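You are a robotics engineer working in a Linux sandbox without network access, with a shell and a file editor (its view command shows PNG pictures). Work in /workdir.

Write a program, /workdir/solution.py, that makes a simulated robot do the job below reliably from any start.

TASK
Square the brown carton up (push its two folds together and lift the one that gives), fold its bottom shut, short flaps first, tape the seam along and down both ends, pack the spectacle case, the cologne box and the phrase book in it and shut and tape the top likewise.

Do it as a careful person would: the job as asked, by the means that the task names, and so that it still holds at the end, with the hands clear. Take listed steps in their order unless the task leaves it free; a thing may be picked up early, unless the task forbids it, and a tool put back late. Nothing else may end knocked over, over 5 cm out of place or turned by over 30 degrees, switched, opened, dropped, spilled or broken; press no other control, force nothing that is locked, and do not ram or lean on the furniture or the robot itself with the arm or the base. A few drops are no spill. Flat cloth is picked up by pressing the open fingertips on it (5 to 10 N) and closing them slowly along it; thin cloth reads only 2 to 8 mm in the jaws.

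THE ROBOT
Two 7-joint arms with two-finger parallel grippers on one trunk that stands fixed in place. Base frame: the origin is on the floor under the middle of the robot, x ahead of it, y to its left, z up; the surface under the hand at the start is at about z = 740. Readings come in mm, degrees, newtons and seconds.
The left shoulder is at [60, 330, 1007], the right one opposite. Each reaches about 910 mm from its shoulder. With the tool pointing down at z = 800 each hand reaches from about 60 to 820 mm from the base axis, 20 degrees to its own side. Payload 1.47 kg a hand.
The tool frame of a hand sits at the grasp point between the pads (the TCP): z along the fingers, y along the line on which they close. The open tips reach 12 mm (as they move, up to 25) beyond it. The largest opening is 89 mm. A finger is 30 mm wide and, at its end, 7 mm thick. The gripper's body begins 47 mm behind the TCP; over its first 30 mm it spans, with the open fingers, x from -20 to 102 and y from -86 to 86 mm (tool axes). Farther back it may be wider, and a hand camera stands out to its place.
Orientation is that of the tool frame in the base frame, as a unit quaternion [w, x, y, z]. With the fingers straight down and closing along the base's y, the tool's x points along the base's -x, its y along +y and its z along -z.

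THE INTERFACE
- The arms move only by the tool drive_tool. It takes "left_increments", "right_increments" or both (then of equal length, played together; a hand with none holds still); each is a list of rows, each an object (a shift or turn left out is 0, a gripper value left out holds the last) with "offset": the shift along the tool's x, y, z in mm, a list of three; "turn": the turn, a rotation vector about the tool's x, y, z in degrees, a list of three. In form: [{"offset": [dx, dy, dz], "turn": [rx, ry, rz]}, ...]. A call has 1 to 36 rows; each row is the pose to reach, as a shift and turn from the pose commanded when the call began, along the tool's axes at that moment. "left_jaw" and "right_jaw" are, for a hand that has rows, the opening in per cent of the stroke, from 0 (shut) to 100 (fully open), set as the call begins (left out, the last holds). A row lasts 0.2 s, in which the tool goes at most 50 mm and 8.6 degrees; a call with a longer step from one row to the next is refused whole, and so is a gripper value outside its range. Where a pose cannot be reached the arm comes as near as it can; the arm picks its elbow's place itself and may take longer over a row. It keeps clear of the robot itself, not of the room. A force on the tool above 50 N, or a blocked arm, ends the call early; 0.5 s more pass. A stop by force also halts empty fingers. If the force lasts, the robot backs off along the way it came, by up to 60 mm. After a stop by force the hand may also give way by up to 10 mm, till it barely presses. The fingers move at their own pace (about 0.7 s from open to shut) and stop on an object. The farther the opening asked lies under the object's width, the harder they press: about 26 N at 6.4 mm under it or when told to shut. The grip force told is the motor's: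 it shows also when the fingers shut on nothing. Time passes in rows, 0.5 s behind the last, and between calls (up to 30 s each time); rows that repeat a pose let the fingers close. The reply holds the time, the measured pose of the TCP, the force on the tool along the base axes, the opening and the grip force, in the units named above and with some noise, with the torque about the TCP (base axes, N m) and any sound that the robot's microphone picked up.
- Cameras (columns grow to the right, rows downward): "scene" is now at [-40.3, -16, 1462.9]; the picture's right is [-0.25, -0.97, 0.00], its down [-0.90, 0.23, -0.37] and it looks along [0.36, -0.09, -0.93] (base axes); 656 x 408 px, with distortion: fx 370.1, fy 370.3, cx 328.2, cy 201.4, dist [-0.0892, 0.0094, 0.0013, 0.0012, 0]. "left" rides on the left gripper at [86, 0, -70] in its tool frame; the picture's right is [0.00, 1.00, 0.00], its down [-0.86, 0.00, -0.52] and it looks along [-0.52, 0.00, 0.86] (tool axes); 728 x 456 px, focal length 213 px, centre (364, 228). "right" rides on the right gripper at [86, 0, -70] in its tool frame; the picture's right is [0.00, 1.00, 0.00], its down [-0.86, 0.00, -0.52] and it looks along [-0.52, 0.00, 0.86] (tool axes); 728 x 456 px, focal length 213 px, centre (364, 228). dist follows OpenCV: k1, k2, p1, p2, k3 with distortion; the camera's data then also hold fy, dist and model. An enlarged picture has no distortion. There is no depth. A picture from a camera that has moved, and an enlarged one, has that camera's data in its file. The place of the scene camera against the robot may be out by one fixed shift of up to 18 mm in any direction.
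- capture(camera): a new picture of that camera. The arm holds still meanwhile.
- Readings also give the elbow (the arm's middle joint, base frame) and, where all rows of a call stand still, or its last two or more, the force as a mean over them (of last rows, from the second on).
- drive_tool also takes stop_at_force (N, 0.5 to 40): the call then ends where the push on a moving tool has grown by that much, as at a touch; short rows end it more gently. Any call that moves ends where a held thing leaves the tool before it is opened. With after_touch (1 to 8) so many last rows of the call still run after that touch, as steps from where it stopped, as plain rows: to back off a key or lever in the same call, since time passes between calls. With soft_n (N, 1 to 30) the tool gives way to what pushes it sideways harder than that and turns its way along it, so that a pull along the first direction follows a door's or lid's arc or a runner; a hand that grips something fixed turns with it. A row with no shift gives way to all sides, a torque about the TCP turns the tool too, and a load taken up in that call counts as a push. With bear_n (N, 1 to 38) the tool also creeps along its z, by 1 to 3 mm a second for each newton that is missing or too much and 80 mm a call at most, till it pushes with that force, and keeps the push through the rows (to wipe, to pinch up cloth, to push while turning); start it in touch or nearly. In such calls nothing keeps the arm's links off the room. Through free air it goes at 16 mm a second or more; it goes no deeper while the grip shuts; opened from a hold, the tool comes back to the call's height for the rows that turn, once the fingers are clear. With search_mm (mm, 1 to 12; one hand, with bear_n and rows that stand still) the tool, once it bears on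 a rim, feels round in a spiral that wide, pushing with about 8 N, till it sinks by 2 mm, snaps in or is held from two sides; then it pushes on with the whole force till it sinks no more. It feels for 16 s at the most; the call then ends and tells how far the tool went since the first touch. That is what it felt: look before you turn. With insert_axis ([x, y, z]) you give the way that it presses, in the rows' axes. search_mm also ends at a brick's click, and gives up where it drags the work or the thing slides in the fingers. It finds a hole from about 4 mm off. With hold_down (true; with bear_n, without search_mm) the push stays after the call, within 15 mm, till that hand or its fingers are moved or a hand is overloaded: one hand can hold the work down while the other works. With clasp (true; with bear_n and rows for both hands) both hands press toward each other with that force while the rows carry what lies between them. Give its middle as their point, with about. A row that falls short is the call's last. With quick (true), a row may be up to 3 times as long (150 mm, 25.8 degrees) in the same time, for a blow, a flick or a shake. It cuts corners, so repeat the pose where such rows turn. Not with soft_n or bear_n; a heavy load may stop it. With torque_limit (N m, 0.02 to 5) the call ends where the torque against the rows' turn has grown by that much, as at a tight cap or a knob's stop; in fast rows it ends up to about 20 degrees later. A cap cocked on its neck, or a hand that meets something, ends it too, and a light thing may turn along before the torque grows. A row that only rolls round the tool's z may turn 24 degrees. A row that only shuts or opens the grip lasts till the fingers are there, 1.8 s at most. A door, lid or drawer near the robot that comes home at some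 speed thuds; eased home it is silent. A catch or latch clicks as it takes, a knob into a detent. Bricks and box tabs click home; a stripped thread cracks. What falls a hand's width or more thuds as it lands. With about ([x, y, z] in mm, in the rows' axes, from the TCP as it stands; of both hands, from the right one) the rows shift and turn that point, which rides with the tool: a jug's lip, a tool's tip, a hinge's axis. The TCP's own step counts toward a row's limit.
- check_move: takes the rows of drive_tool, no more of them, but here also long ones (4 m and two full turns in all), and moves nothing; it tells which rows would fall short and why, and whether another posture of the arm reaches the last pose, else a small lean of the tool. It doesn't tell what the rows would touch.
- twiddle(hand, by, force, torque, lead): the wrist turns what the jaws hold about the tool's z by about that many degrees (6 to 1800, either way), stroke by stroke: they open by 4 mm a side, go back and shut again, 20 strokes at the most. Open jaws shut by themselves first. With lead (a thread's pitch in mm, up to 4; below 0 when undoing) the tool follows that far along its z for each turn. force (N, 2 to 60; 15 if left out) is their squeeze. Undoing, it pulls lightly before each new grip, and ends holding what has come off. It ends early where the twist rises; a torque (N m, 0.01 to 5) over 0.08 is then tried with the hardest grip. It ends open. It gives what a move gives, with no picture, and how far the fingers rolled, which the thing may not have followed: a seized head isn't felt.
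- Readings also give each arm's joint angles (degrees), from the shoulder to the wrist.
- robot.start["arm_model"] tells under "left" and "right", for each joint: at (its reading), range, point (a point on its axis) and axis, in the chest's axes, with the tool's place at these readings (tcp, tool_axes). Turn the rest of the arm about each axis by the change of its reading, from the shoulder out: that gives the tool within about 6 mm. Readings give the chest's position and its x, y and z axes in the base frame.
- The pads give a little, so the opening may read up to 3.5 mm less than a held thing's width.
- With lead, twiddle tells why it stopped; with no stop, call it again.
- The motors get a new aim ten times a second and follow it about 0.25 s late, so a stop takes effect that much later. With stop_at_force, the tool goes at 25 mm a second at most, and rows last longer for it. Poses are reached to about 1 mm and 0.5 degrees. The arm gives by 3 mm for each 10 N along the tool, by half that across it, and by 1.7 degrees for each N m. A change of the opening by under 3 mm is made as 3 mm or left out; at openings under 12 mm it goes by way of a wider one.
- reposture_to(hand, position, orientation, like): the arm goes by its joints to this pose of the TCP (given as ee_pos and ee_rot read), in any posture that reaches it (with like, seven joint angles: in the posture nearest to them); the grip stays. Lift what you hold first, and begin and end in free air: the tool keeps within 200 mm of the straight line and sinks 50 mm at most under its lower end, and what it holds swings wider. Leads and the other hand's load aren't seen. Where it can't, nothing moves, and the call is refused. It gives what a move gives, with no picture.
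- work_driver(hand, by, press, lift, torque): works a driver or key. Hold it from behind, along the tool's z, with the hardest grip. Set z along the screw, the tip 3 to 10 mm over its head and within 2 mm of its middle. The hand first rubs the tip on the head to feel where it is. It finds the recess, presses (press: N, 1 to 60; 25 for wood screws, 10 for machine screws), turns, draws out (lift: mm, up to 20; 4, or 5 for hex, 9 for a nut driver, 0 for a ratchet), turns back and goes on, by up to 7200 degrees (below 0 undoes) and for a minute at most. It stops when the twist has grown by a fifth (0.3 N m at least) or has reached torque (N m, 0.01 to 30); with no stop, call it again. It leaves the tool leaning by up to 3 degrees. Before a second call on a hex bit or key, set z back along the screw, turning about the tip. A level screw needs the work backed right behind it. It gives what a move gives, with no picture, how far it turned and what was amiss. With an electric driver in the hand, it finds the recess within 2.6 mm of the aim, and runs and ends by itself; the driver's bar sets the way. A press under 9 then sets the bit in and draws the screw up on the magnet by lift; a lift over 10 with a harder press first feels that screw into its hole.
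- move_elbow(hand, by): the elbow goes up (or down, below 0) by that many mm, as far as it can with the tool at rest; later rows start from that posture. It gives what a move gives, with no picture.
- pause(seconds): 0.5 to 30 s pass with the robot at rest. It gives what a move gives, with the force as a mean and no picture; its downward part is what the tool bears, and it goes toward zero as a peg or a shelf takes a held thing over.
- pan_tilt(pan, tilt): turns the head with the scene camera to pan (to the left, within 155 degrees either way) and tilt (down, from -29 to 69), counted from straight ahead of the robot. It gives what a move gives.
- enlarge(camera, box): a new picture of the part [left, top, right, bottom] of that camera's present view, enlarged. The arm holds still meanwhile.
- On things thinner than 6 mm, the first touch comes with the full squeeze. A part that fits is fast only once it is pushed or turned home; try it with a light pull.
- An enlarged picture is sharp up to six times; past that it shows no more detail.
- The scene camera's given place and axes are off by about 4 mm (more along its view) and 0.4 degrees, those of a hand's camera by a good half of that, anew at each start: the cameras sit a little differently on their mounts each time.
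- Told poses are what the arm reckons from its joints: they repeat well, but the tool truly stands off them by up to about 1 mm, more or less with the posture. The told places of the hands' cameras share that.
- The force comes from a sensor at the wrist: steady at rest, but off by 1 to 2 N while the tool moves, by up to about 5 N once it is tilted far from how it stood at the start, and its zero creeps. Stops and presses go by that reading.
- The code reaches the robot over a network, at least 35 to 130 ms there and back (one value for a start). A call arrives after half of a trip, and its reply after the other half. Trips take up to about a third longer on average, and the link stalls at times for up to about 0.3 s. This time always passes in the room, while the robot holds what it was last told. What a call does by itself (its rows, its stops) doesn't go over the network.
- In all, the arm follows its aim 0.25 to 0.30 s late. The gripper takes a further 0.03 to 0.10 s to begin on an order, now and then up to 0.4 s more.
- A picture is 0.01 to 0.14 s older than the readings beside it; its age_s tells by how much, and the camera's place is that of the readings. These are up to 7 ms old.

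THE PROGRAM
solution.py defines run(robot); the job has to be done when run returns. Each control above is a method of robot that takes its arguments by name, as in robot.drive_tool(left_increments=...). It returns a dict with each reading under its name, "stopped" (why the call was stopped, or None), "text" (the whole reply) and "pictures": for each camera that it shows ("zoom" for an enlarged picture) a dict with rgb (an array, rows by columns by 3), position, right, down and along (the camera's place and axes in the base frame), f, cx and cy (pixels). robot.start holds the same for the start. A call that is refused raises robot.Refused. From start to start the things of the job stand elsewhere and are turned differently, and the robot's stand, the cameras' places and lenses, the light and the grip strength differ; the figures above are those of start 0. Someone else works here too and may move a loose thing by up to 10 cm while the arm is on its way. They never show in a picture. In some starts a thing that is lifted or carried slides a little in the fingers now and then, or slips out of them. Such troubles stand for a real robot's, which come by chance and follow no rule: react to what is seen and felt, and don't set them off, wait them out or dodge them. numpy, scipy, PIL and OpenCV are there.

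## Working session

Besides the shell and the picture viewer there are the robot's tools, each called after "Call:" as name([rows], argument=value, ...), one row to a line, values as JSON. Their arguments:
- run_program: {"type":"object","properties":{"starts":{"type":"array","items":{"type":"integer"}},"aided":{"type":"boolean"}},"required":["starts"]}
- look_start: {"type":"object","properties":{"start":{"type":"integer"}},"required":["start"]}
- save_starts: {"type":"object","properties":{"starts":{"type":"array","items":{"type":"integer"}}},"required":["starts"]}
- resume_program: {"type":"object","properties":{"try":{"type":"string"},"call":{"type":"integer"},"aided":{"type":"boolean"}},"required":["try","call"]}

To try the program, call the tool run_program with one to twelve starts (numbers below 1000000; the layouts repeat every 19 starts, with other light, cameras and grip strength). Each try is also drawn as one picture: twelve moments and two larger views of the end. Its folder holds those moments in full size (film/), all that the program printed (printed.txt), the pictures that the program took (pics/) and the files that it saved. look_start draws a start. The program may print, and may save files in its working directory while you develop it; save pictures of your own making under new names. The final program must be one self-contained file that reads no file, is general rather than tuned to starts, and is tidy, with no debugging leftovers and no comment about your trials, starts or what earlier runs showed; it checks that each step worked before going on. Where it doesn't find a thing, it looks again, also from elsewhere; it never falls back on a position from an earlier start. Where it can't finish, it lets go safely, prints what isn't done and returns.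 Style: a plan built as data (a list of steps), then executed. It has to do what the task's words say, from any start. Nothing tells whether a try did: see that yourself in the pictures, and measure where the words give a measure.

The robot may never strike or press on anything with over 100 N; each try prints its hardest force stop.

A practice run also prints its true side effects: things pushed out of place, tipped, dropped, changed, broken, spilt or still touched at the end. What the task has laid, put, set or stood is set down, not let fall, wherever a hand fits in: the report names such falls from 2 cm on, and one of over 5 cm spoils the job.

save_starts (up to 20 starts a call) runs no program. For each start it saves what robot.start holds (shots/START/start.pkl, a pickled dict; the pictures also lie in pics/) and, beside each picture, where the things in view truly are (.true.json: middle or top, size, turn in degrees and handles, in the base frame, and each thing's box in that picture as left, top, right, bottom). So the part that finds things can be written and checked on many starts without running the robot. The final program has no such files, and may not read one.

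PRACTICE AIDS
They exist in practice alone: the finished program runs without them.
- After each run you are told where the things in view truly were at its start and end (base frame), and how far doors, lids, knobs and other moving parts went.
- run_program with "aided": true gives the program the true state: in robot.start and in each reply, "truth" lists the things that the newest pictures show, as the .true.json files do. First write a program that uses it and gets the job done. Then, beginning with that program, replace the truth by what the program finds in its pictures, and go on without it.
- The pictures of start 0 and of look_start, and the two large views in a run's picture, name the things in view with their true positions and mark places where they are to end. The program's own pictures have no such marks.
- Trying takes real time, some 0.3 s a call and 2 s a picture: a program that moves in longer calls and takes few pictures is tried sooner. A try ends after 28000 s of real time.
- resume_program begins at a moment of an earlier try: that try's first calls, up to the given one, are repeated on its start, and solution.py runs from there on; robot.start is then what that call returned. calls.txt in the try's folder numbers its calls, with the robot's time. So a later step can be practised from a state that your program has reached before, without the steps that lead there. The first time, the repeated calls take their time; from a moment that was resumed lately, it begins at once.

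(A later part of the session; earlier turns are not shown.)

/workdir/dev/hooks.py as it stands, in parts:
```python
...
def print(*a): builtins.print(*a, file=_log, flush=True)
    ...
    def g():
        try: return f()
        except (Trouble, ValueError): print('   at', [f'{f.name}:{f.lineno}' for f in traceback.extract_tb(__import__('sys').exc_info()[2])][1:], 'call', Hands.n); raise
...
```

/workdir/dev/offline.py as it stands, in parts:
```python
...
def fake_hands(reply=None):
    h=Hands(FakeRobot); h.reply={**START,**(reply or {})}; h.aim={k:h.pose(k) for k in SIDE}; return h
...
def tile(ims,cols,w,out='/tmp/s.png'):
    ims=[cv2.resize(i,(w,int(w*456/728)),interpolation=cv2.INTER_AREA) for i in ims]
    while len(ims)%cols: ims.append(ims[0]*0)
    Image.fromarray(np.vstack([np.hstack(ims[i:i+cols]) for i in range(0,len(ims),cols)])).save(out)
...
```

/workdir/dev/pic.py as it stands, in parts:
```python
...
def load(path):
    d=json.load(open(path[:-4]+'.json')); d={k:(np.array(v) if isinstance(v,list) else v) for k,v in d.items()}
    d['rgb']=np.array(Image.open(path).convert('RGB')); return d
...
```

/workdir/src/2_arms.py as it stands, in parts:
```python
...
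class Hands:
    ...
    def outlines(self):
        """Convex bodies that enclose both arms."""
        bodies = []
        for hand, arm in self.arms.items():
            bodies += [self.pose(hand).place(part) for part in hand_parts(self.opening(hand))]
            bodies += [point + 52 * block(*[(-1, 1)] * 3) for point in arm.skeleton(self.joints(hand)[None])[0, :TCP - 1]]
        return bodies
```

```bash
cd /workdir; dev/m 60 60 s=81,85 n=60; ls runs/060_start81
```

```text
##### 060_start81 step 5
 [5] INJECT tape gun at [ 375 -132 1135] call 163
 [5] 162 >> heard: thud
 [5] at lay_strip:1373 follow:1080 move:401 _play2:1742 set_jaws:411 _play2:1744 play:358 check
 [5] Could not tape the bottom: the tape gun slipped out of the fingers.
 [5] see tape gun [s] at [302.2 201.5] 177.9 bend 0 misfit 0.32 moved 827
 [5] see overturned tape gun [s] at [469.4 31.2] 40.6 bend -0 misfit 0.07 moved 624 err [226.9 395.7] 23.6
 [5] see overturned tape gun [r] at [ 146.7 -329. ] -136.2 bend -4 misfit 0.08 moved 484 err [-94.8 35.5] -153.2
 [5] see overturned tape gun [r] at [ 145.4 -322. ] -138.0 bend 0 misfit 0.16 moved 7 err [-95.6 42.5] -155.0
 [5] at recover:1544 retrieve_gun:1535 lay_out:1514 take:1328 feel_way:405 require:35 call 184
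 [5] Could not tape the bottom: something is in the way.
 [5] see tape gun [s] at [308.2 210.5] 174.0 bend 18 misfit 0.31 moved 834
 [5] see overturned tape gun [s] at [471.9 34.5] 39.4 bend 0 misfit 0.06 moved 627 err [231.4 398. ] 22.4
 [5] see overturned tape gun [r] at [ 137.4 -318. ] -138.2 bend -4 misfit 0.10 moved 486 err [-103.1 45.5] -155.2
 [5] see overturned tape gun [r] at [ 135.9 -312.6] -140.1 bend -0 misfit 0.15 moved 6 err [-103.6 50.9] -157.1
 [5] see tape gun [r] at [ 493.4 -637.7] 34.2 bend 1 misfit 1.00 moved 74 err [ 9.1 -76.8] 17.2
 [5] at recover:1544 retrieve_gun:1536 take:1325 home_in:1064 require:35 call 216
 [5] Could not tape the bottom: "tape gun" is not where it was seen.
 [5] see tape gun [s] at [306.5 209.4] 174.8 bend 10 misfit 0.31 moved 833 err [103.9 745.6] -22.2
 [5] see overturned tape gun [s] at [ 548.3 -588.2] 10.5 bend 0 misfit 1.00 moved 0 err [ 309.8 -225.7] -5.5
 [5] see tape gun [s] at [301.3 201.4] 177.4 bend -0 misfit 0.31 moved 827 err [101.4 743.8] -19.6
 [5] see overturned tape gun [s] at [ 548.3 -588.2] 10.5 bend 0 misfit 1.00 moved 0 err [ 309.8 -225.7] -5.5
 [5] see tape gun [s] at [304.4 207.8] 175.7 bend 9 misfit 0.29 moved 832 err [102.7 746.1] -21.3
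 [5] see overturned tape gun [s] at [ 548.3 -588.2] 10.5 bend 0 misfit 1.00 moved 0 err [ 309.8 -225.7] -5.5
 [5] see tape gun [s] at [300.2 199.2] 178.0 bend 16 misfit 0.32 moved 826 err [100.9 743.1] -19.0
 [5] see overturned tape gun [s] at [ 548.3 -588.2] 10.5 bend 0 misfit 1.00 moved 0 err [ 309.8 -225.7] -5.5
 [5] see tape gun [l] at [555.7 48.1] -26.9 bend -14 misfit 0.32 moved 636 err [113.3 755.9] -43.9
 [5] see overturned tape gun [l] at [ 205.7 -847.1] -116.5 bend -41 misfit 0.72 moved 429 err [ -32.8 -485.1] -132.5
 [5] see tape gun [r] at [545.1 6.1] -38.5 bend 4 misfit 0.42 moved 594 err [126.6 732.6] 34.5
 [5] see overturned tape gun [r] at [ 0.4 -706.4] -165.3 bend 0 misfit 0.03 moved 561 err [-238.1 -344.4] -181.3
 [5] see overturned tape gun [r] at [ 455.3 -503.5] 18.0 bend 0 misfit 0.07 moved 498 err [ 216.8 -141.5] 2.0
 [5] see overturned tape gun [r] at [ 456.8 -505.7] 17.7 bend -0 misfit 0.03 moved 3 err [ 218.3 -143.7] 1.7
 [5] at recover:1544 retrieve_gun:1535 lay_out:1520 move:401 _play2:1744 play:358 check_load:38
 [5] Could not tape the bottom: the overturned tape gun slipped out of the fingers.
 [5] see tape gun [s] at [ 536.9 -634.3] 5.8 bend 0 misfit 0.06 moved 47 err [ 15.1 -15.7] 1.8
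 [5] see bottom folded [s] at [492.1 397. ] 18.9 bend -28 misfit 0.18 moved 657 err [256.1 747. ] -0.1
 [5] 299 r q [-33 20 11 66 21 114 54] fault 4.46
 [5] 300 >> right hand would fall short: row 13 (row 13: the arm is stretched; short by 12.0 mm and 0.0 degrees; no clear posture reach
 [5] 301 r q [-51 22 37 67 13 112 59] fault 4.32
 [5] 302 >> right hand would fall short: row 13 (row 13: the arm is stretched; short by 13.0 mm and 0.0 degrees; no clear posture reach
 [5] 303 r q [-15 20 -14 65 28 117 49] fault 4.35
 [5] 304 >> right hand would fall short: row 13 (row 13: the arm is stretched; short by 13.0 mm and 0.0 degrees; no clear posture reach
 [5] 305 r q [-67 32 66 67 0 110 69] fault 4.35
 [5] 306 >> right hand would fall short: row 13 (row 13: the arm is stretched; short by 13.0 mm and 0.0 degrees; no clear posture reach
 [5] 307 r q [-35 20 13 66 21 113 54] fault 4.39
 [5] 308 >> right hand would fall short: row 13 (row 13: the arm is stretched; short by 12.0 mm and 0.0 degrees; no clear posture reach
 [5] at is_taped:1125 inspect:1111 enter:1019 begin:507 call 308
 [5] Could not tape the bottom: the right arm has no posture for it.
 [5] see bottom folded [s] at [493.7 402.8] 19.6 bend -25 misfit 0.18 moved 6 err [258.7 751.8] 0.6
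 [5] 322 r q [-10 21 -20 65 30 118 47] fault 8.56
 [5] 323 >> right hand would fall short: row 13 (row 13: the arm is stretched; short by 26.0 mm and 0.0 degrees; no clear posture reach
 [5] 324 r q [-28 20 4 66 23 115 52] fault 8.40
 [5] 325 >> right hand would fall short: row 13 (row 13: the arm is stretched; short by 21.0 mm and 0.0 degrees; no clear posture reach
 [5] 326 r q [-10 21 -20 65 30 117 47] fault 8.43
 [5] 327 >> right hand would fall short: row 13 (row 13: the arm is stretched; short by 26.0 mm and 0.0 degrees; no clear posture reach
 [5] 328 r q [ 6 25 -47 64 39 122 41] fault 8.40
 [5] 329 >> right hand would fall short: row 13 (row 13: the arm is stretched; short by 26.0 mm and 0.0 degrees; no clear posture reach
 [5] 330 r q [-46 21 30 67 15 112 57] fault 8.44
 [5] 331 >> right hand would fall short: row 13 (row 13: the arm is stretched; short by 25.0 mm and 0.0 degrees; no clear posture reach
 [5] at is_taped:1125 inspect:1111 enter:1019 begin:507 call 331
 [5] Could not tape the bottom: the right arm has no posture for it.
 ... 1 more
##### 060_start85 step 14 rrr|r|||r|rrrrrrrr||rrr|s rr|r|||r|rrrrrrr|r|rr|s
 [5] inhand tape gun [ 2.8 -1.5 7.2] -5.9 misfit 0.03 true centre [ 36. -18. 48.5]
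 [9] inhand spectacle case [-10. 0.2 18.6] -2.4 misfit 0.04 true centre [15.2 -0.5 27. ]
 [9] at pack:1490 take:1333 call 328
 [9] Could not pack the spectacle case: the spectacle case is not well in the fingers.
 [9] inhand spectacle case [-9.1 1. 17.7] -2.0 misfit 0.04 true centre [16.1 -0.6 26.4]
 [9] inhand spectacle case [-8.4 0.3 17.3] -1.7 misfit 0.03 true centre [15.5 0.4 27.3]
 [9] INJECT spectacle case at [ 394 -186 861] call 361
 [9] at pack:1493 lower_load:1343 move:401 _play2:1742 set_jaws:411 _play2:1744 play:358 check_
 [9] Could not pack the spectacle case: the spectacle case slipped out of the fingers.
 [9] see spectacle case [s] at [ 425.9 -211.3] 90.6 bend 9 misfit 0.14 moved 425 err [ 28.9 -10.3] -1.4
 [13] INJECT tape gun at [ 489 -525 886] call 550
 [13] 549 >> heard: thud
 [13] at put_back:1353 lower_load:1343 move:401 _play2:1742 set_jaws:411 _play2:1744 play:358 ch
 [13] Could not tape the top: the tape gun slipped out of the fingers.
 [13] see tape gun [s] at [ 326.7 -534.9] 172.3 bend 11 misfit 0.38 moved 364
 [13] see overturned tape gun [s] at [ 629.9 -450.3] 37.9 bend 0 misfit 0.04 moved 99
 [13] see overturned tape gun [r] at [ 613.6 -444. ] 35.9 bend -0 misfit 0.04 moved 5 err [ 207.1 -228.5] 33.9
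 [13] 575 >> heard: thud
 [13] at recover:1544 retrieve_gun:1535 lay_out:1516 move:401 _play2:1744 play:358 check_load:38
 [13] Could not tape the top: the overturned tape gun slipped out of the fingers.
 [13] see tape gun [s] at [ 620.2 -222.1] 113.5 bend -0 misfit 0.45 moved 314
 [13] see overturned tape gun [s] at [ 812.2 -559.8] -56.3 bend 0 misfit 0.02 moved 125
 [13] see overturned tape gun [r] at [ 783. -550.6] -58.6 bend 0 misfit 0.02 moved 31 err [ 376.5 -335.1] -60.6
 [13] see overturned tape gun [r] at [ 787.7 -545.4] -57.0 bend 0 misfit 0.04 moved 7 err [ 381.2 -329.9] -59.0
calls.txt
film
film.png
log.txt
looks.jsonl
pics
printed.txt
solution.py
state0.json
state1.json
state2.json
state3.json
state4.json
state5.json
state6.json
truth.jsonl
```

```bash
cd /workdir; dev/m 60 60 s=86 n=70
```

```text
##### 060_start86 step 13 rrr|r|||r|rrrrrrr|r|rr|s
 [0] see cologne box [s] at [522.6 110.9] 14.4 bend 8 misfit 0.02 moved 348 err [25.6 16.9] -0.6
 [5] at lay_strip:1372 enter:1019 begin:493 withdraw:440 move:401 _play2:1744 play:358 check_lo
 [5] Could not tape the bottom: the tape gun slipped out of the fingers.
 [5] see cologne box [s] at [522.4 111. ] 14.3 bend -0 misfit 0.02 moved 0 err [25.4 17. ] -0.7
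 [5] tape left [ 1 4 2 8 13 -1 -1 1 0]
 [9] INJECT spectacle case at [372 124 828] call 396
 [9] at pack:1490 take:1335 move:401 _play2:1742 set_jaws:411 _play2:1744 play:358 check_load:3
 [9] Could not pack the spectacle case: the spectacle case slipped out of the fingers.
 [9] see cologne box [s] at [522.4 111. ] 14.3 bend 0 misfit 0.02 moved 0 err [25.4 17. ] -0.7
 [10] see cologne box [l] at [492.8 91. ] 14.3 bend 7 misfit 0.10 moved 36 err [-4.2 -3. ] -0.7
 [13] INJECT tape gun at [ 466 -541 903] call 551
 [13] at lay_strip:1372 enter:1019 begin:493 withdraw:440 move:401 _play2:1742 set_jaws:411 _pla
 [13] Could not tape the top: the tape gun slipped out of the fingers.
 [13] see tape gun [s] at [ 657.3 -699.4] -1.5 bend 13 misfit 0.37 moved 82
 [13] tape left [11 10 11 6 0 -1 0 -1 15]
 [13] 637 >> heard: thud
 [13] at lay_strip:1372 enter:1019 begin:505 move:401 _play2:1744 play:358 check_load:388 call 6
 [13] Could not tape the top: the tape gun slipped out of the fingers.
 [13] see tape gun [s] at [ 393.7 -558.6] -22.8 bend 5 misfit 0.25 moved 267 err [15.7 0.6] 10.2
 [13] see overturned tape gun [s] at [ 123.8 -621.5] -154.6 bend 13 misfit 0.43 moved 530
 [13] see tape gun [s] at [ 400.3 -555.6] -18.1 bend -0 misfit 0.25 moved 261 err [14.4 -5.9] 14.9
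 [13] see overturned tape gun [s] at [ 148.7 -641.5] -148.3 bend 11 misfit 0.39 moved 506
 [13] see tape gun [s] at [ 393.5 -557.3] -21.1 bend 0 misfit 0.35 moved 268 err [12.4 -1.6] 11.9
 [13] see overturned tape gun [s] at [ 141.8 -653.9] -145.9 bend 6 misfit 0.42 moved 513
 [13] see tape gun [s] at [ 387. -568.2] -27.8 bend 0 misfit 0.14 moved 272 err [18.3 0.2] 5.2
 [13] 655 r q [-168 68 161 129 -19 116 23] fault 43.49
 [13] 656 >> right hand would fall short: row 5, 6, 7, 8, 9, 10, 11 (row 5: the arm would meet the robot's body; short by 52.0 mm and 0.
 [13] 657 r q [-146 75 159 128 -24 124 41] fault 43.24
 [13] 658 >> right hand would fall short: row 5, 6, 7, 8, 9, 10, 11 (row 5: the arm would meet the robot's body; short by 53.0 mm and 0.
 [13] 659 r q [-168 68 161 129 -19 116 23] fault 43.28
 [13] 660 >> right hand would fall short: row 5, 6, 7, 8, 9, 10, 11 (row 5: the arm would meet the robot's body; short by 52.0 mm and 0.
 [13] 661 r q [-153 73 159 128 -23 121 35] like [-120 84 161 125 -27 135 65] fault 43.24
 [13] 662 >> right hand would fall short: row 4, 5, 6, 7, 8, 9, 10, 11 (row 4: the arm would meet the robot's body; short by 12.0 mm and
 [13] 663 r q [-150 74 159 128 -23 122 38] fault 43.27
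 [13] 664 >> right hand would fall short: row 5, 6, 7, 8, 9, 10, 11 (row 5: the arm would meet the robot's body; short by 53.0 mm and 0.
 [13] at recover:1544 retrieve_gun:1535 lay_out:1514 take:1324 enter:1019 begin:507 call 664
 [13] Could not tape the top: the right arm has no posture for it.
 [13] see tape gun [s] at [ 419.6 -540.7] -6.9 bend -0 misfit 0.42 moved 247 err [ 18.1 -15.9] 26.1
 [13] see overturned tape gun [s] at [ 262.1 -738.6] -116.4 bend -1 misfit 0.26 moved 410
 [13] see tape gun [s] at [ 748.1 -549.2] 128.0 bend -0 misfit 1.00 moved 117 err [ 528.5 -233.6] -19.0
 [13] see overturned tape gun [s] at [ 527.3 -766.9] -52.4 bend 0 misfit 1.00 moved 195
 [13] see tape gun [s] at [ 434.4 -498. ] 14.2 bend -0 misfit 0.43 moved 250 err [ 17.9 -26.2] -42.8
 [13] see overturned tape gun [s] at [ 357.3 -709.8] -93.7 bend 1 misfit 0.44 moved 310
 [13] see tape gun [s] at [ 539.9 -587.6] 50.7 bend 0 misfit 1.00 moved 118 err [ 144.5 -207.4] -6.3
 [13] see overturned tape gun [s] at [ 587.3 -766.9] -52.4 bend 0 misfit 1.00 moved 162
 [13] see tape gun [l] at [ 310. -593.] -56.5 bend 0 misfit 0.06 moved 345 err [ 6.7 10.6] -23.5
 [13] 686 r q [-160 66 159 128 -21 114 -122] like [-120 81 158 125 -29 131 -88] fault 43.31
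 [13] 687 >> right hand would fall short: row 7, 8, 9, 10 (row 7: the arm would meet the robot's body; short by 18.0 mm and 0.0 degrees;
 [13] 688 r q [-153 69 158 128 -23 117 -116] like [-120 81 158 125 -29 131 -88] fault 43.16
 [13] 689 >> right hand would fall short: row 7, 8, 9, 10 (row 7: the arm would meet the robot's body; short by 18.0 mm and 0.0 degrees;
 [13] 690 r q [-147 71 157 127 -25 119 -112] like [-120 81 158 125 -29 131 -88] fault 43.15
 [13] 691 >> right hand would fall short: row 7, 8, 9, 10 (row 7: the arm would meet the robot's body; short by 18.0 mm and 0.0 degrees;
 [13] 692 r q [-142 73 157 127 -26 121 -107] like [-120 81 158 125 -29 131 -88] fault 43.14
 [13] 693 >> right hand would fall short: row 5, 7, 8, 9, 10 (row 5: the arm would meet the robot's body; short by 7.0 mm and 0.0 degree
 [13] 694 r q [-137 75 157 126 -27 124 -102] like [-120 81 158 125 -29 131 -88] fault 43.13
 [13] 695 >> right hand would fall short: row 5, 7, 8, 9, 10 (row 5: the arm would meet the robot's body; short by 9.0 mm and 0.0 degree
 [13] at recover:1544 retrieve_gun:1535 lay_out:1514 take:1324 enter:1019 begin:507 call 695
 [13] Could not tape the top: the right arm has no posture for it.
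 [13] see tape gun [s] at [ 593.8 -678.8] -12.4 bend 0 misfit 1.00 moved 85 err [ 199.4 -141.4] 20.6
 [13] see overturned tape gun [s] at [ 653.8 -618.8] -12.4 bend 0 misfit 1.00 moved 0
 [13] see tape gun [s] at [ 593.8 -618.8] -12.4 bend 0 misfit 1.00 moved 60 err [199.4 -81.4] 20.6
 [13] see overturned tape gun [s] at [ 653.8 -618.8] -12.4 bend 0 misfit 1.00 moved 0
 [13] see tape gun [s] at [ 496.4 -625.8] -1.8 bend -0 misfit 1.00 moved 158 err [ 89.6 -113.2] 31.2
 [13] see overturned tape gun [s] at [ 247. -436.1] 127.6 bend 0 misfit 1.00 moved 446
 [13] see tape gun [s] at [ 653.8 -618.8] -12.4 bend 0 misfit 1.00 moved 0 err [259.4 -81.4] 20.6
 [13] see overturned tape gun [s] at [ 653.8 -618.8] -12.4 bend 0 misfit 1.00 moved 0
 [13] see tape gun [l] at [ 303.8 -593.3] -58.9 bend 0 misfit 0.05 moved 351 err [ 6.6 11.8] -25.9
 [13] 717 r q [-158 66 158 128 -21 114 -118] like [-114 83 158 124 -30 134 -80] fault 48.32
 [13] 718 >> right hand would fall short: row 7, 8, 9, 10 (row 7: the arm would meet the robot's body; short by 18.0 mm and 0.0 degrees;
 [13] 719 r q [-152 68 157 128 -23 117 -113] like [-114 83 158 124 -30 134 -80] fault 48.19
 ... 31 more
```

View /workdir/runs/060_start81/film.png

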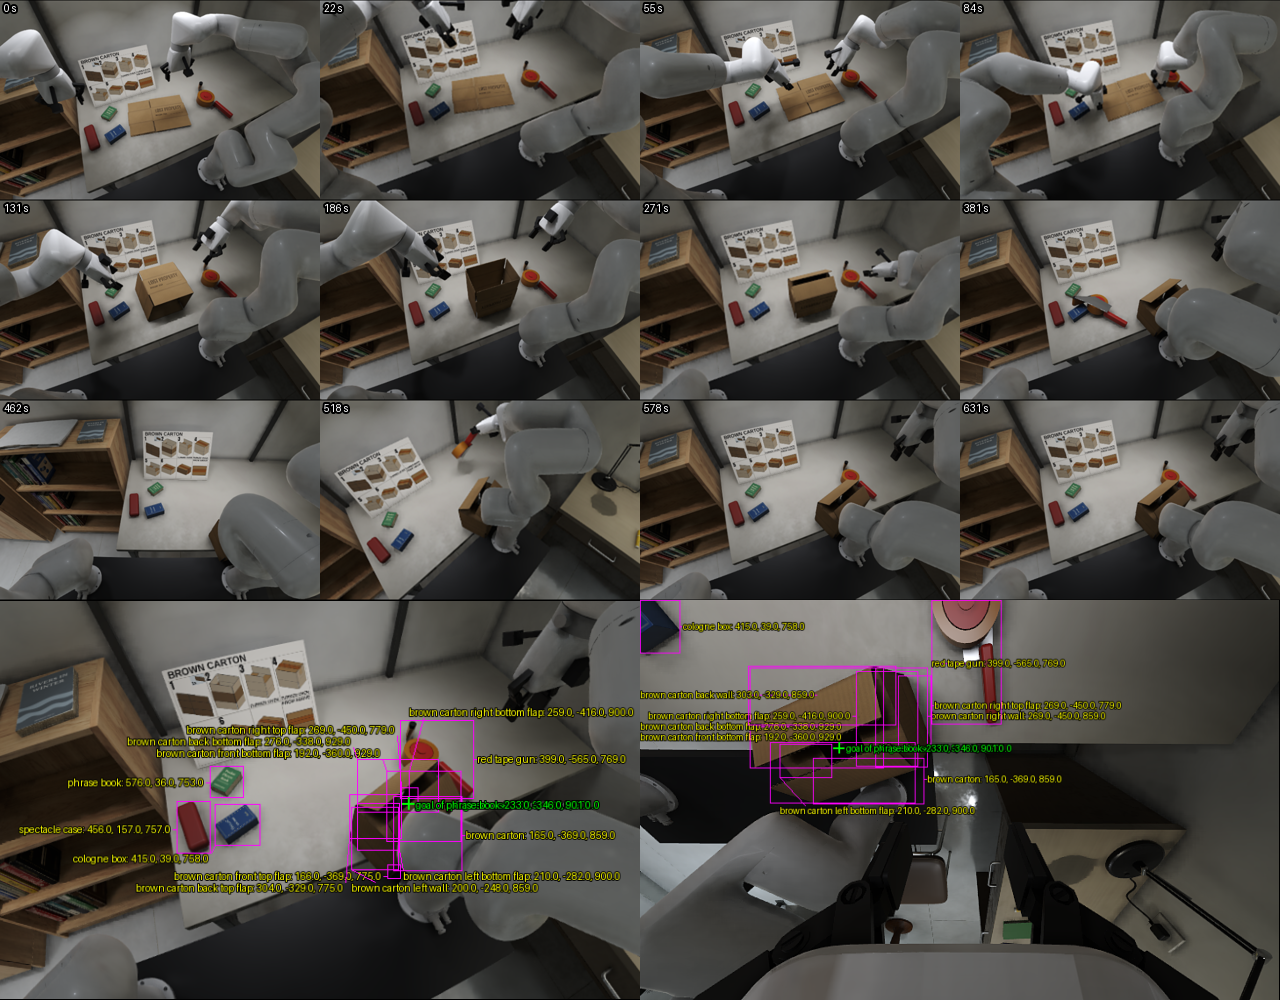

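View /workdir/runs/060_start86/film.png

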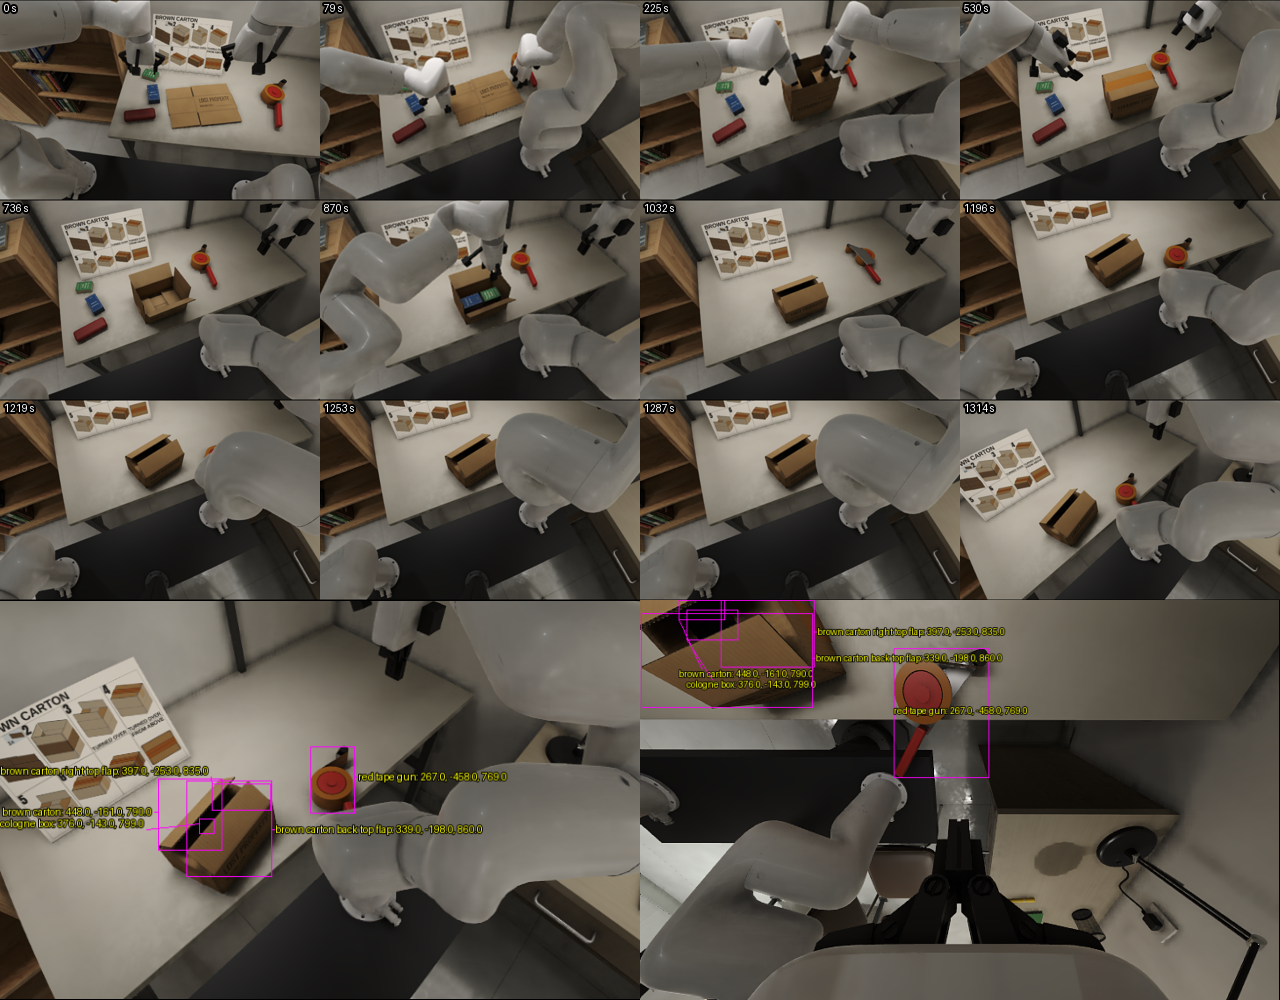

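```bash
cd /workdir; for s in 73 74 75 76 77 78 79 80; do echo "## $s"; awk '/^== 5 /,/^== 6 /' runs/058_start$s/log.txt | grep -E ' r q |see tape gun' | cut -c1-90 | head -6; done; cat dev/dry.py; cat dev/t_dry.py; cat dev/ed.py
```

```text
## 73
   143 r q [ 32 -63 -47 138 -51  49  13] fault 0.76
   see tape gun [r] at [ 616.2 -582.3] -8.2 bend 0 misfit 0.02 moved 24 err [0.3 1.5] -0.2
   see tape gun [r] at [ 615.8 -583.2] -8.3 bend 0 misfit 0.02 moved 1 err [0. 1.] -0.3
   157 r q [ 31 -31 -32  98 -17 107   1] fault 0.21
   212 r q [ 19 -52 -33 129 -28  52   3] like [ 34 -61 -37 128 -44  60  14] fault 0.69
   224 r q [ -9 -18 -26 109  19 103  61] fault 0.16
## 74
   142 r q [ 26 -40 -43 134 -40  34  18] fault 0.76
   see tape gun [r] at [ 670.3 -614. ] -13.8 bend 6 misfit 0.02 moved 21 err [-1.2 -1.6] 0
   see tape gun [r] at [ 670.3 -613.5] -13.7 bend -0 misfit 0.02 moved 0 err [-1.3 -1.3] 0
   156 r q [ 36 -29 -36  95 -17 107   2] fault 0.21
   212 r q [-13 -30 -12 124   4  41 -14] fault 0.65
   224 r q [-26 -13 -12 106  23 103  58] fault 0.12
## 75
   138 r q [-29 -14 -18 118  40  57 -77] fault 0.65
   see tape gun [r] at [ 664.7 -601.9] 11.7 bend 0 misfit 0.02 moved 16 err [ 1.  -1.4] 0.
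   see tape gun [r] at [ 664.6 -602.7] 11.6 bend 4 misfit 0.02 moved 1 err [ 0.8 -2. ] 0.6
   152 r q [-24 -24   1 100   0 104 -22] fault 0.19
   204 r q [-62 -15   9 107  44  71 -72] fault 0.60
   216 r q [-56 -14  11 106  26 109  48] fault 0.12
## 76
   141 r q [ 26 -61 -47 137 -50  48  13] fault 0.75
   see tape gun [r] at [ 591.4 -636.2] -13.5 bend -15 misfit 0.02 moved 26 err [3.5 0.5] 0
   see tape gun [r] at [ 591.2 -636.9] -13.8 bend -0 misfit 0.02 moved 1 err [3.8 0.6] 0.2
   155 r q [ 24 -25 -29  96 -13 105  -3] fault 0.21
   212 r q [ 17 -54 -34 129 -31  53   5] like [ 31 -62 -38 127 -46  62  16] fault 0.70
   224 r q [-11 -13 -25 106  21 103  59] fault 0.31
## 77
   137 r q [-37 -44   0 142  39  55 -63] fault 0.76
   see tape gun [r] at [ 613.4 -470.1] 10.3 bend -0 misfit 0.02 moved 5 err [1.2 0. ] 0.3
   149 r q [-20 -20   0  96   0 104 -19] fault 0.20
   205 r q [-46 -41   4 128  40  67 -60] fault 0.69
   217 r q [-44 -12   3 105  26 106  54] fault 0.13
## 78
   144 r q [-15  -5 -21 112  34  38 -54] fault 0.64
   see tape gun [r] at [ 724.8 -679.5] -3.7 bend -0 misfit 0.03 moved 27 err [-0.1 -0.2] 1
   see tape gun [r] at [ 725.4 -680.3] -4.2 bend -0 misfit 0.02 moved 1 err [1.  0.1] 0.8
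   158 r q [-22 -22   0  98   0 103 -19] fault 0.18
   220 r q [-52  -9  10 104  34  52 -50] fault 0.60
   232 r q [-46 -12   3 104  25 107  51] fault 0.11
## 79
   140 r q [-29 -28 -19 129  35  60 -76] fault 0.66
   see tape gun [r] at [ 598.5 -549.2] 15.3 bend 1 misfit 0.02 moved 10 err [2.8 0.8] 0.3
   152 r q [-26 -23   2  99   1 104 -18] fault 0.19
   208 r q [-64 -26   4 115  46  80 -79] fault 0.60
   220 r q [-59 -15  13 107  27 108  50] fault 0.13
## 80
   139 r q [-27   1 -30  99  45  82 -98] like [-39   0 -18  99  45  82 -97] fault 0.65
   see tape gun [r] at [ 624. -558.] 34.6 bend 6 misfit 0.02 moved 24 err [-1.9 -1. ] 0.6
   see tape gun [r] at [ 624.8 -556.9] 34.8 bend 1 misfit 0.02 moved 1 err [-1.  -0.5] 0.8
   153 r q [-25 -23   2  99   1 104 -19] fault 0.21
   208 r q [-60   1   0  86  44  94 -92] fault 0.61
   220 r q [-49 -12   4 105  25 108  51] fault 0.11
"""kinematic dry run of the whole job: dry(flat, things, room, site) -> faults per step"""
exec(open('/workdir/dev/offline.py').read())
def peek(*a): pass
class DryHands(Hands):
    def __init__(s):
        super().__init__(FakeRobot); s.reply=dict(START); s.log=[]
        for h in SIDE: set_joints(s,h,HOME[h])
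    def rank_postures(s,*a):
        r=super().rank_postures(*a); s.last=r[1].min(); return r
    def falling_short(s,rows):
        for h,r in rows.items():
            g=np.array([a.gap(b) for a,b in zip(r,r[1:])]).sum(0); s.longest=np.maximum(getattr(s,'longest',0),g)
        return []
    def call(s,name,**k):
        if name=='reposture_to': set_joints(s,k['hand'],k['like']); s.log.append(s.last)
        return {'stopped':None}
    def play(s,rows,openings=None,**o):
        for h,ps in rows.items():
            q=s.joints(h)[None]
            for p in ps[2::3]+ps[-1:]: q,m=s.arms[h].solve(q,p,3)
            set_joints(s,h,q[0]); s.aim[h]=ps[-1]
    def check_load(s): pass
    def press(s,*a,**k): pass
    def pose(s,h): return s.aim[h] if hasattr(s,'aim') and not getattr(s,'raw',0) else Hands.pose(s,h)
    def opening(s,h): return s.load.grip.width if s.load else 50
_sj=set_joints
def set_joints(h,hand,q): h.raw=1; _sj(h,hand,q); h.raw=0
class DryEyes:
    def __init__(s,h): s.hands=h
    def look(s,c): return []
    def load_in_hand(s): return s.hands.load.grip.tool.inverse()
    def watch_load(s): return 0,0
def dry(flat,things,room,steps=range(1,15),show=('pack fault',)):
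    global require,print,find,shows_tape,area_inside
    job=Job(FakeRobot); job.hands=DryHands(); job.eyes=DryEyes(job.hands); job.carton,job.things,job.room=flat,dict(things),room
    out=[]; notes=[]
    import builtins; require=lambda *a:None; print=lambda *a:notes.append(round(float(a[1]),2)) if a[0] in show else None; find=lambda n,v,g,r:Sighting(g,0,0)
    job.is_packed=lambda n:job.things.pop(n)
    plan=make_plan(job)
    for i in steps:
        job.hands.log=[]
        for a in plan[i].actions: a()
        if plan[i].check: plan[i].check()
        out.append(round(float(max(job.hands.log or [0])),2))
    print=builtins.print
    return job.carton.p[:2],job.hands.longest,out,notes
def layout(k):
    T={t['name']:t for c in('scene','left','right') for t in json.load(open(f'/workdir/shots/{k}/pics/000_{c}.true.json'))['things']}
    st=pickle.load(open(f'/workdir/shots/{k}/start.pkl','rb')); h=fake_hands(st); V=[View(st['pictures'][c],h.outlines()) for c in('scene','left','right')]
    def thing(n):
        t=T.get({'flat':'brown carton','tape gun':'red tape gun'}.get(n,n))
        if t is None: return min((find(n,[v],on_table(450,-200),900) for v in V),key=lambda s:s.misfit).pose
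        if n=='flat': return on_table(*t['centre'][:2],t['yaw']+90)@Pose(-70*Y,np.eye(3))
        if n=='tape gun': return on_table(*t['centre'][:2],t['yaw'])@Pose(vec(141.5,-50.2,0),np.eye(3))
        return on_table(*t['centre'][:2],t['yaw']+(90 if t['size'][0]<t['size'][1] else 0))
    flat=thing('flat'); things={n:thing(n) for n in['tape gun',*ITEMS]}
    return flat,things,find_room(V[0],flat,things)
def saved(k):
    f,t,r=pickle.load(open('/workdir/dev/layouts.pkl','rb'))[k]; return on_table(*f),{n:on_table(*p) for n,p in t.items()},Room(*r)
exec(open('/workdir/dev/dry.py').read())
for k in map(int,sys.argv[1:]):
    f,t,r=saved(k); print(k,*dry(f,t,r),flush=True)
def sub(path,a,b,n=1):
    path='/workdir/src/'+path if '/' not in path else path
    s=open(path).read(); assert a in s,(path,a); open(path,'w').write(s.replace(a,b) if n==0 else s.replace(a,b,n))
def between(path,a,b,new):
    path='/workdir/src/'+path if '/' not in path else path
    s=open(path).read(); i=s.index(a); j=s.index(b,i+1) if b else len(s); open(path,'w').write(s[:i]+new+s[j:])
G,A,S,E,P,J='1_geom.py','2_arms.py','3_shapes.py','4_eyes.py','5_poses.py','6_job.py'
```

```bash
cd /workdir; cat dev/offline.py; cat dev/t_flip.py; grep -c . runs/060_start81/looks.jsonl; python3 - <<'E'
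import json,glob
for d in sorted(glob.glob('runs/0[56]*')):
    try: L=[json.loads(l) for l in open(d+'/looks.jsonl')]
    except Exception: continue
    o=[(l['shots'][0][0][0]+str(l['shots'][0][1])) for l in L if l['shape'].startswith('overt')]
    if o: print(d,o)
E
```

```text
import glob,pickle,sys,json,time
exec(''.join(open(p).read() for p in sorted(glob.glob('/workdir/src/*.py'))))
sys.path.insert(0,'/workdir/dev')
from pic import load
from PIL import Image
np.set_printoptions(precision=1,suppress=True,linewidth=170)
START=pickle.load(open('/workdir/shots/0/start.pkl','rb'))
class FakeRobot: start=START
def fake_hands(reply=None):
    h=Hands(FakeRobot); h.reply={**START,**(reply or {})}; h.aim={k:h.pose(k) for k in SIDE}; return h
def set_joints(h,hand,q):
    p,R,_,_=h.arms[hand].forward(np.array(q,float)[None]); x,y,z,w=Rotation.from_matrix(R[0]).as_quat()
    h.reply={**h.reply,hand+'_joint angles':list(q),hand+'_ee_pos':p[0],hand+'_ee_rot':[w,x,y,z]}; h.aim[hand]=h.pose(hand)
HOME={'left':vec(-42,-38,-5,123,-3,94,-46),'right':vec(6,-50,-30,121,-23,103,-19)}
def draw(view,rgb,name,s,colours=None):
    ev=view.evidence(colours or SHAPES[name].colour); im=np.stack([np.clip(-ev,0,1)*120+ev.clip(0,1)*255,ev.clip(0,1)*255,np.clip(-ev,0,1)*160],2)*.5+np.clip(view.light*1.3,0,255)[...,None]*.5
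    im=im.astype(np.uint8).copy()
    if s is not None:
        m=view.mask([s.pose.place(p) for p in SHAPES[name].parts(s.bend)]); cv2.drawContours(im,cv2.findContours(m,cv2.RETR_LIST,cv2.CHAIN_APPROX_NONE)[0],-1,(0,255,255),1)
    return im
def tile(ims,cols,w,out='/tmp/s.png'):
    ims=[cv2.resize(i,(w,int(w*456/728)),interpolation=cv2.INTER_AREA) for i in ims]
    while len(ims)%cols: ims.append(ims[0]*0)
    Image.fromarray(np.vstack([np.hstack(ims[i:i+cols]) for i in range(0,len(ims),cols)])).save(out)
def hand_boxes(w):
    t=tip_reach(w); h=w/2; k=float(np.interp(w,[0,55,64,88.7],[52,75,78.5,86]))
    B=[]
    for s in(-1,1):
        B+=[(-15,15,*sorted((s*h,s*(h+7))),t-9,t),(-15,15,*sorted((s*h,s*(h+13))),t-43,t-9),(-20,20,*sorted((s*h*.7,s*(h+13+k)/2)),t-60,t-43),(-20,20,*sorted((s*20,s*k)),t-85,t-58)]
    return np.array(B+[(-38,38,-52,52,-110,-47),(-42,42,-42,42,-280,-110),(70,106,-15,15,-97,-65),(38,80,-10,10,-125,-95),(-57,-32,-17,17,-120,-80)],float)
def hand_points(w):
    return np.vstack([np.stack(np.meshgrid(*[np.linspace(b[2*i],b[2*i+1],max(2,int((b[2*i+1]-b[2*i])/14)+1)) for i in range(3)]),-1).reshape(-1,3) for b in hand_boxes(w)])
def box_dist(P,B):
    c=(B[:,0::2]+B[:,1::2])/2; h=(B[:,1::2]-B[:,0::2])/2; d=np.abs(P[:,None]-c)-h
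    return (np.linalg.norm(np.maximum(d,0),axis=2)+np.minimum(d.max(2),0)).min(1)
def hand_gap(a,wa,b,wb): return box_dist((b.inverse()@a).place(hand_points(wa)),hand_boxes(wb)).min()
exec(open('/workdir/dev/offline.py').read())
def pic(p):
    d=load(p); return d
ims=[]
for p in ['053_start56/pics/191_scene','053_start56/pics/208_scene','053_start56/pics/210_scene','053_start56/pics/212_scene','052_start41/pics/227_right','052_start41/pics/234_right','053_start56/pics/015_scene','053_start56/pics/173_right','054_start71/pics/015_scene']:
    try: d=pic('/workdir/runs/'+p+'.png')
    except Exception as e: print(p,e); continue
    v=View(d,[]); guess=on_table(600,-600)
    R=[find(n,[v],guess,800) for n in (GUN,OVERTURNED)]
    print(p,*[f'{s.pose.p[:2]} {s.pose.yaw:.1f} {s.misfit:.2f} |' for s in R])
    k=int(R[1].misfit<R[0].misfit); ims.append(draw(v,d['rgb'],(GUN,OVERTURNED)[k],R[k]))
tile(ims,3,560)
55
runs/055_start56 ['r1', 'r2', 'r3']
runs/056_start56 ['s1', 'r1', 'r2']
runs/057_start56 ['s1', 'r1', 'r2']
runs/060_start81 ['s8', 'r13', 'r14', 's9', 'r15', 'r16', 's10', 's11', 's12', 's13', 'l10', 'r18', 'r19', 'r20']
runs/060_start83 ['s22', 's23', 's24', 's25', 'l27', 'r45', 's26', 's27', 's28', 's29', 'l28', 'r46', 's30', 's31', 's32', 's33', 'l29', 'r47', 's34', 's35', 's36', 's37', 'l30', 'r48', 's38', 's39', 's40', 's41', 'l31', 'r49']
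runs/060_start84 ['s8', 's9', 's10', 's11', 'l10', 'r14', 'r15', 's12', 's13', 's14', 's15', 'l11', 'r16', 'r17', 's16', 's17', 's18', 's19', 'l12', 'r18', 'r19', 's20', 's21', 's22', 's23', 'l13', 'r20', 'r21', 's24', 's25', 's26', 's27', 'l14', 'r22', 'r23']
runs/060_start85 ['s22', 'r35', 'r36', 's23', 'r37', 'r38']
runs/060_start86 ['s23', 'r41', 'r42', 's25', 's26', 's27', 's29', 's30', 's31', 's32', 's33', 's34', 's35', 's36', 's37', 's38', 's39', 's40']
```

```bash
cd /workdir; cat > dev/looks.py <<'E'
exec(open('/workdir/dev/offline.py').read())
def shot(run,tag):
    """picture, view and arms for e.g. ('060_start81','r13')"""
    d='/workdir/runs/'+run; cam={'s':'scene','l':'left','r':'right'}[tag[0]]; k=int(tag[1:])
    L=[json.loads(l) for l in open(d+'/looks.jsonl')]; l=next(l for l in L if [cam,k] in l['shots'])
    calls=[c for c in open(d+'/calls.txt').read().split('\n')]
    ps=sorted(glob.glob(f'{d}/pics/*_{cam}.png'))
    return ps,l,calls
E
python3 - <<'E'
exec(open('/workdir/dev/looks.py').read())
ps,l,c=shot('060_start81','r13'); print(len(ps),[p.split('/')[-1] for p in ps]); print(l); print(c[:5],c[170:180])
E
ls dev
```

```text
25 ['000_right.png', '024_right.png', '027_right.png', '049_right.png', '061_right.png', '091_right.png', '101_right.png', '124_right.png', '133_right.png', '161_right.png', '172_right.png', '175_right.png', '180_right.png', '208_right.png', '210_right.png', '227_right.png', '229_right.png', '249_right.png', '273_right.png', '282_right.png', '285_right.png', '307_right.png', '309_right.png', '314_right.png', '321_right.png']
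{'shots': [['right', 13]], 'n': 179, 'load': None, 'reply': {'left_ee_pos': [229.9, 540.0, 1129.9], 'left_ee_rot': [-0.001, 1.0, 0.0, 0.002], 'left_width': 0.0, 'left_joint angles': [-32.0, -39.6, -11.3, 123.2, -7.2, 95.6, -41.5], 'right_ee_pos': [285.1, -171.3, 918.5], 'right_ee_rot': [-0.001, 0.938, 0.346, 0.002], 'right_width': 49.7, 'right_joint angles': [-33.5, -71.1, 55.0, 152.9, 51.0, 87.5, -52.1]}, 'shape': 'overturned tape gun', 'guess': [469.37117400968367, 31.175177666418733, 40.55808932269455], 'reach': 140, 'true': [241.5, -364.5, 17.0]}
['1 2.0 s drive_tool', '2 4.9 s reposture_to', '3 5.0 s check_move', '4 5.8 s drive_tool', '5 6.6 s drive_tool'] ['171 324.6 s drive_tool', '172 325.4 s drive_tool', '173 326.4 s pan_tilt', '174 326.5 s capture', '175 329.2 s reposture_to', '176 329.3 s check_move', '177 332.0 s drive_tool', '178 334.4 s drive_tool', '179 334.4 s capture', '180 340.6 s drive_tool']
aik.py
base.py
build
devbase.py
do
dry.py
e1.py
e10.py
e11.py
e12.py
e13.py
e14.py
e15.py
e16.py
e2.py
e3.py
e4.py
e5.py
e6.py
e7.py
e8.py
e9.py
ed.py
ends.py
endview.py
gunlib.py
hooks.py
kin.py
lay.py
layouts.pkl
layouts.py
looks.py
m
offline.py
pic.py
r
sq_exp.py
survey_test.py
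t_dry.py
t_flip.py
t_inhand.py
t_pack.py
t_tape.py
topview.py
truth_eyes.py
x_drop.py
x_ends.py
x_flip.py
x_tmp.py
```

```bash
cd /workdir; cat runs/060_start81/pics/208_right.json; echo; ls runs/060_start81/pics | grep png | tr '\n' ' '; grep -n capture runs/060_start81/calls.txt | cut -d: -f1 | tr '\n' ' '
```

```text
{"position": [350.6, -115.1, 989.7], "right": [0.6496, -0.7603, -0.0023], "down": [-0.6514, -0.5582, 0.5139], "along": [-0.3919, -0.3323, -0.8578], "f": 212.8, "cx": 364.0, "cy": 228.0, "age_s": 0.035}
000_left.png 000_right.png 000_scene.png 013_scene.png 015_scene.png 016_scene.png 023_left.png 024_right.png 026_left.png 027_right.png 048_left.png 049_right.png 051_scene.png 060_left.png 061_right.png 090_left.png 091_right.png 092_scene.png 100_left.png 101_right.png 123_left.png 124_right.png 125_scene.png 132_left.png 133_right.png 160_left.png 161_right.png 162_scene.png 172_right.png 175_right.png 180_right.png 203_scene.png 208_right.png 210_right.png 222_scene.png 227_right.png 229_right.png 249_right.png 257_scene.png 259_scene.png 261_scene.png 263_scene.png 268_left.png 273_right.png 282_right.png 285_right.png 302_scene.png 307_right.png 309_right.png 314_right.png 321_right.png 334_scene.png 357_scene.png 369_scene.png 11 13 14 20 21 23 24 40 41 43 50 51 73 74 75 82 83 101 102 103 110 111 134 135 136 146 148 153 174 179 181 191 196 198 216 223 225 227 229 234 239 248 250 266 271 273 278 285 297 320 332 
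```

```bash
cd /workdir; cat > dev/looks.py <<'E'
exec(open('/workdir/dev/offline.py').read())
def shot(run,tag):
    """view (arms hidden), picture, look record and last state for e.g. ('060_start81','r13')"""
    d='/workdir/runs/'+run; cam={'s':'scene','l':'left','r':'right'}[tag[0]]; k=int(tag[1:])
    L=[json.loads(l) for l in open(d+'/looks.jsonl')]; l=next(l for l in L if [cam,k] in l['shots'])
    p=load(sorted(glob.glob(f'{d}/pics/*_{cam}.png'))[k])
    S=[json.load(open(f)) for f in glob.glob(d+'/state*.json')]; S=[s for s in S if s['n']<=l['n']]
    return p,fake_hands(l['reply']).outlines(),l,max(S,key=lambda s:s['n'])
GUNSHOTS=[('060_start81',t) for t in 's8 r13 r15 r18 r19'.split()]+[('060_start83',t) for t in 's22 s25 r45'.split()]+[('060_start84','r14')]+[('060_start85',t) for t in 's22 r35 s23 r37'.split()]+[('060_start86',t) for t in 's23 r41 s25'.split()]
E
python3 - <<'E'
exec(open('/workdir/dev/looks.py').read())
ims=[]
for r,t in GUNSHOTS:
    p,b,l,s=shot(r,t); im=np.clip(p['rgb']*1.4,0,255).astype(np.uint8); cv2.putText(im,r[-2:]+t,(4,24),0,.9,(255,255,0),2); ims.append(im)
tile(ims,4,420)
E
```

```text
(no output)
```

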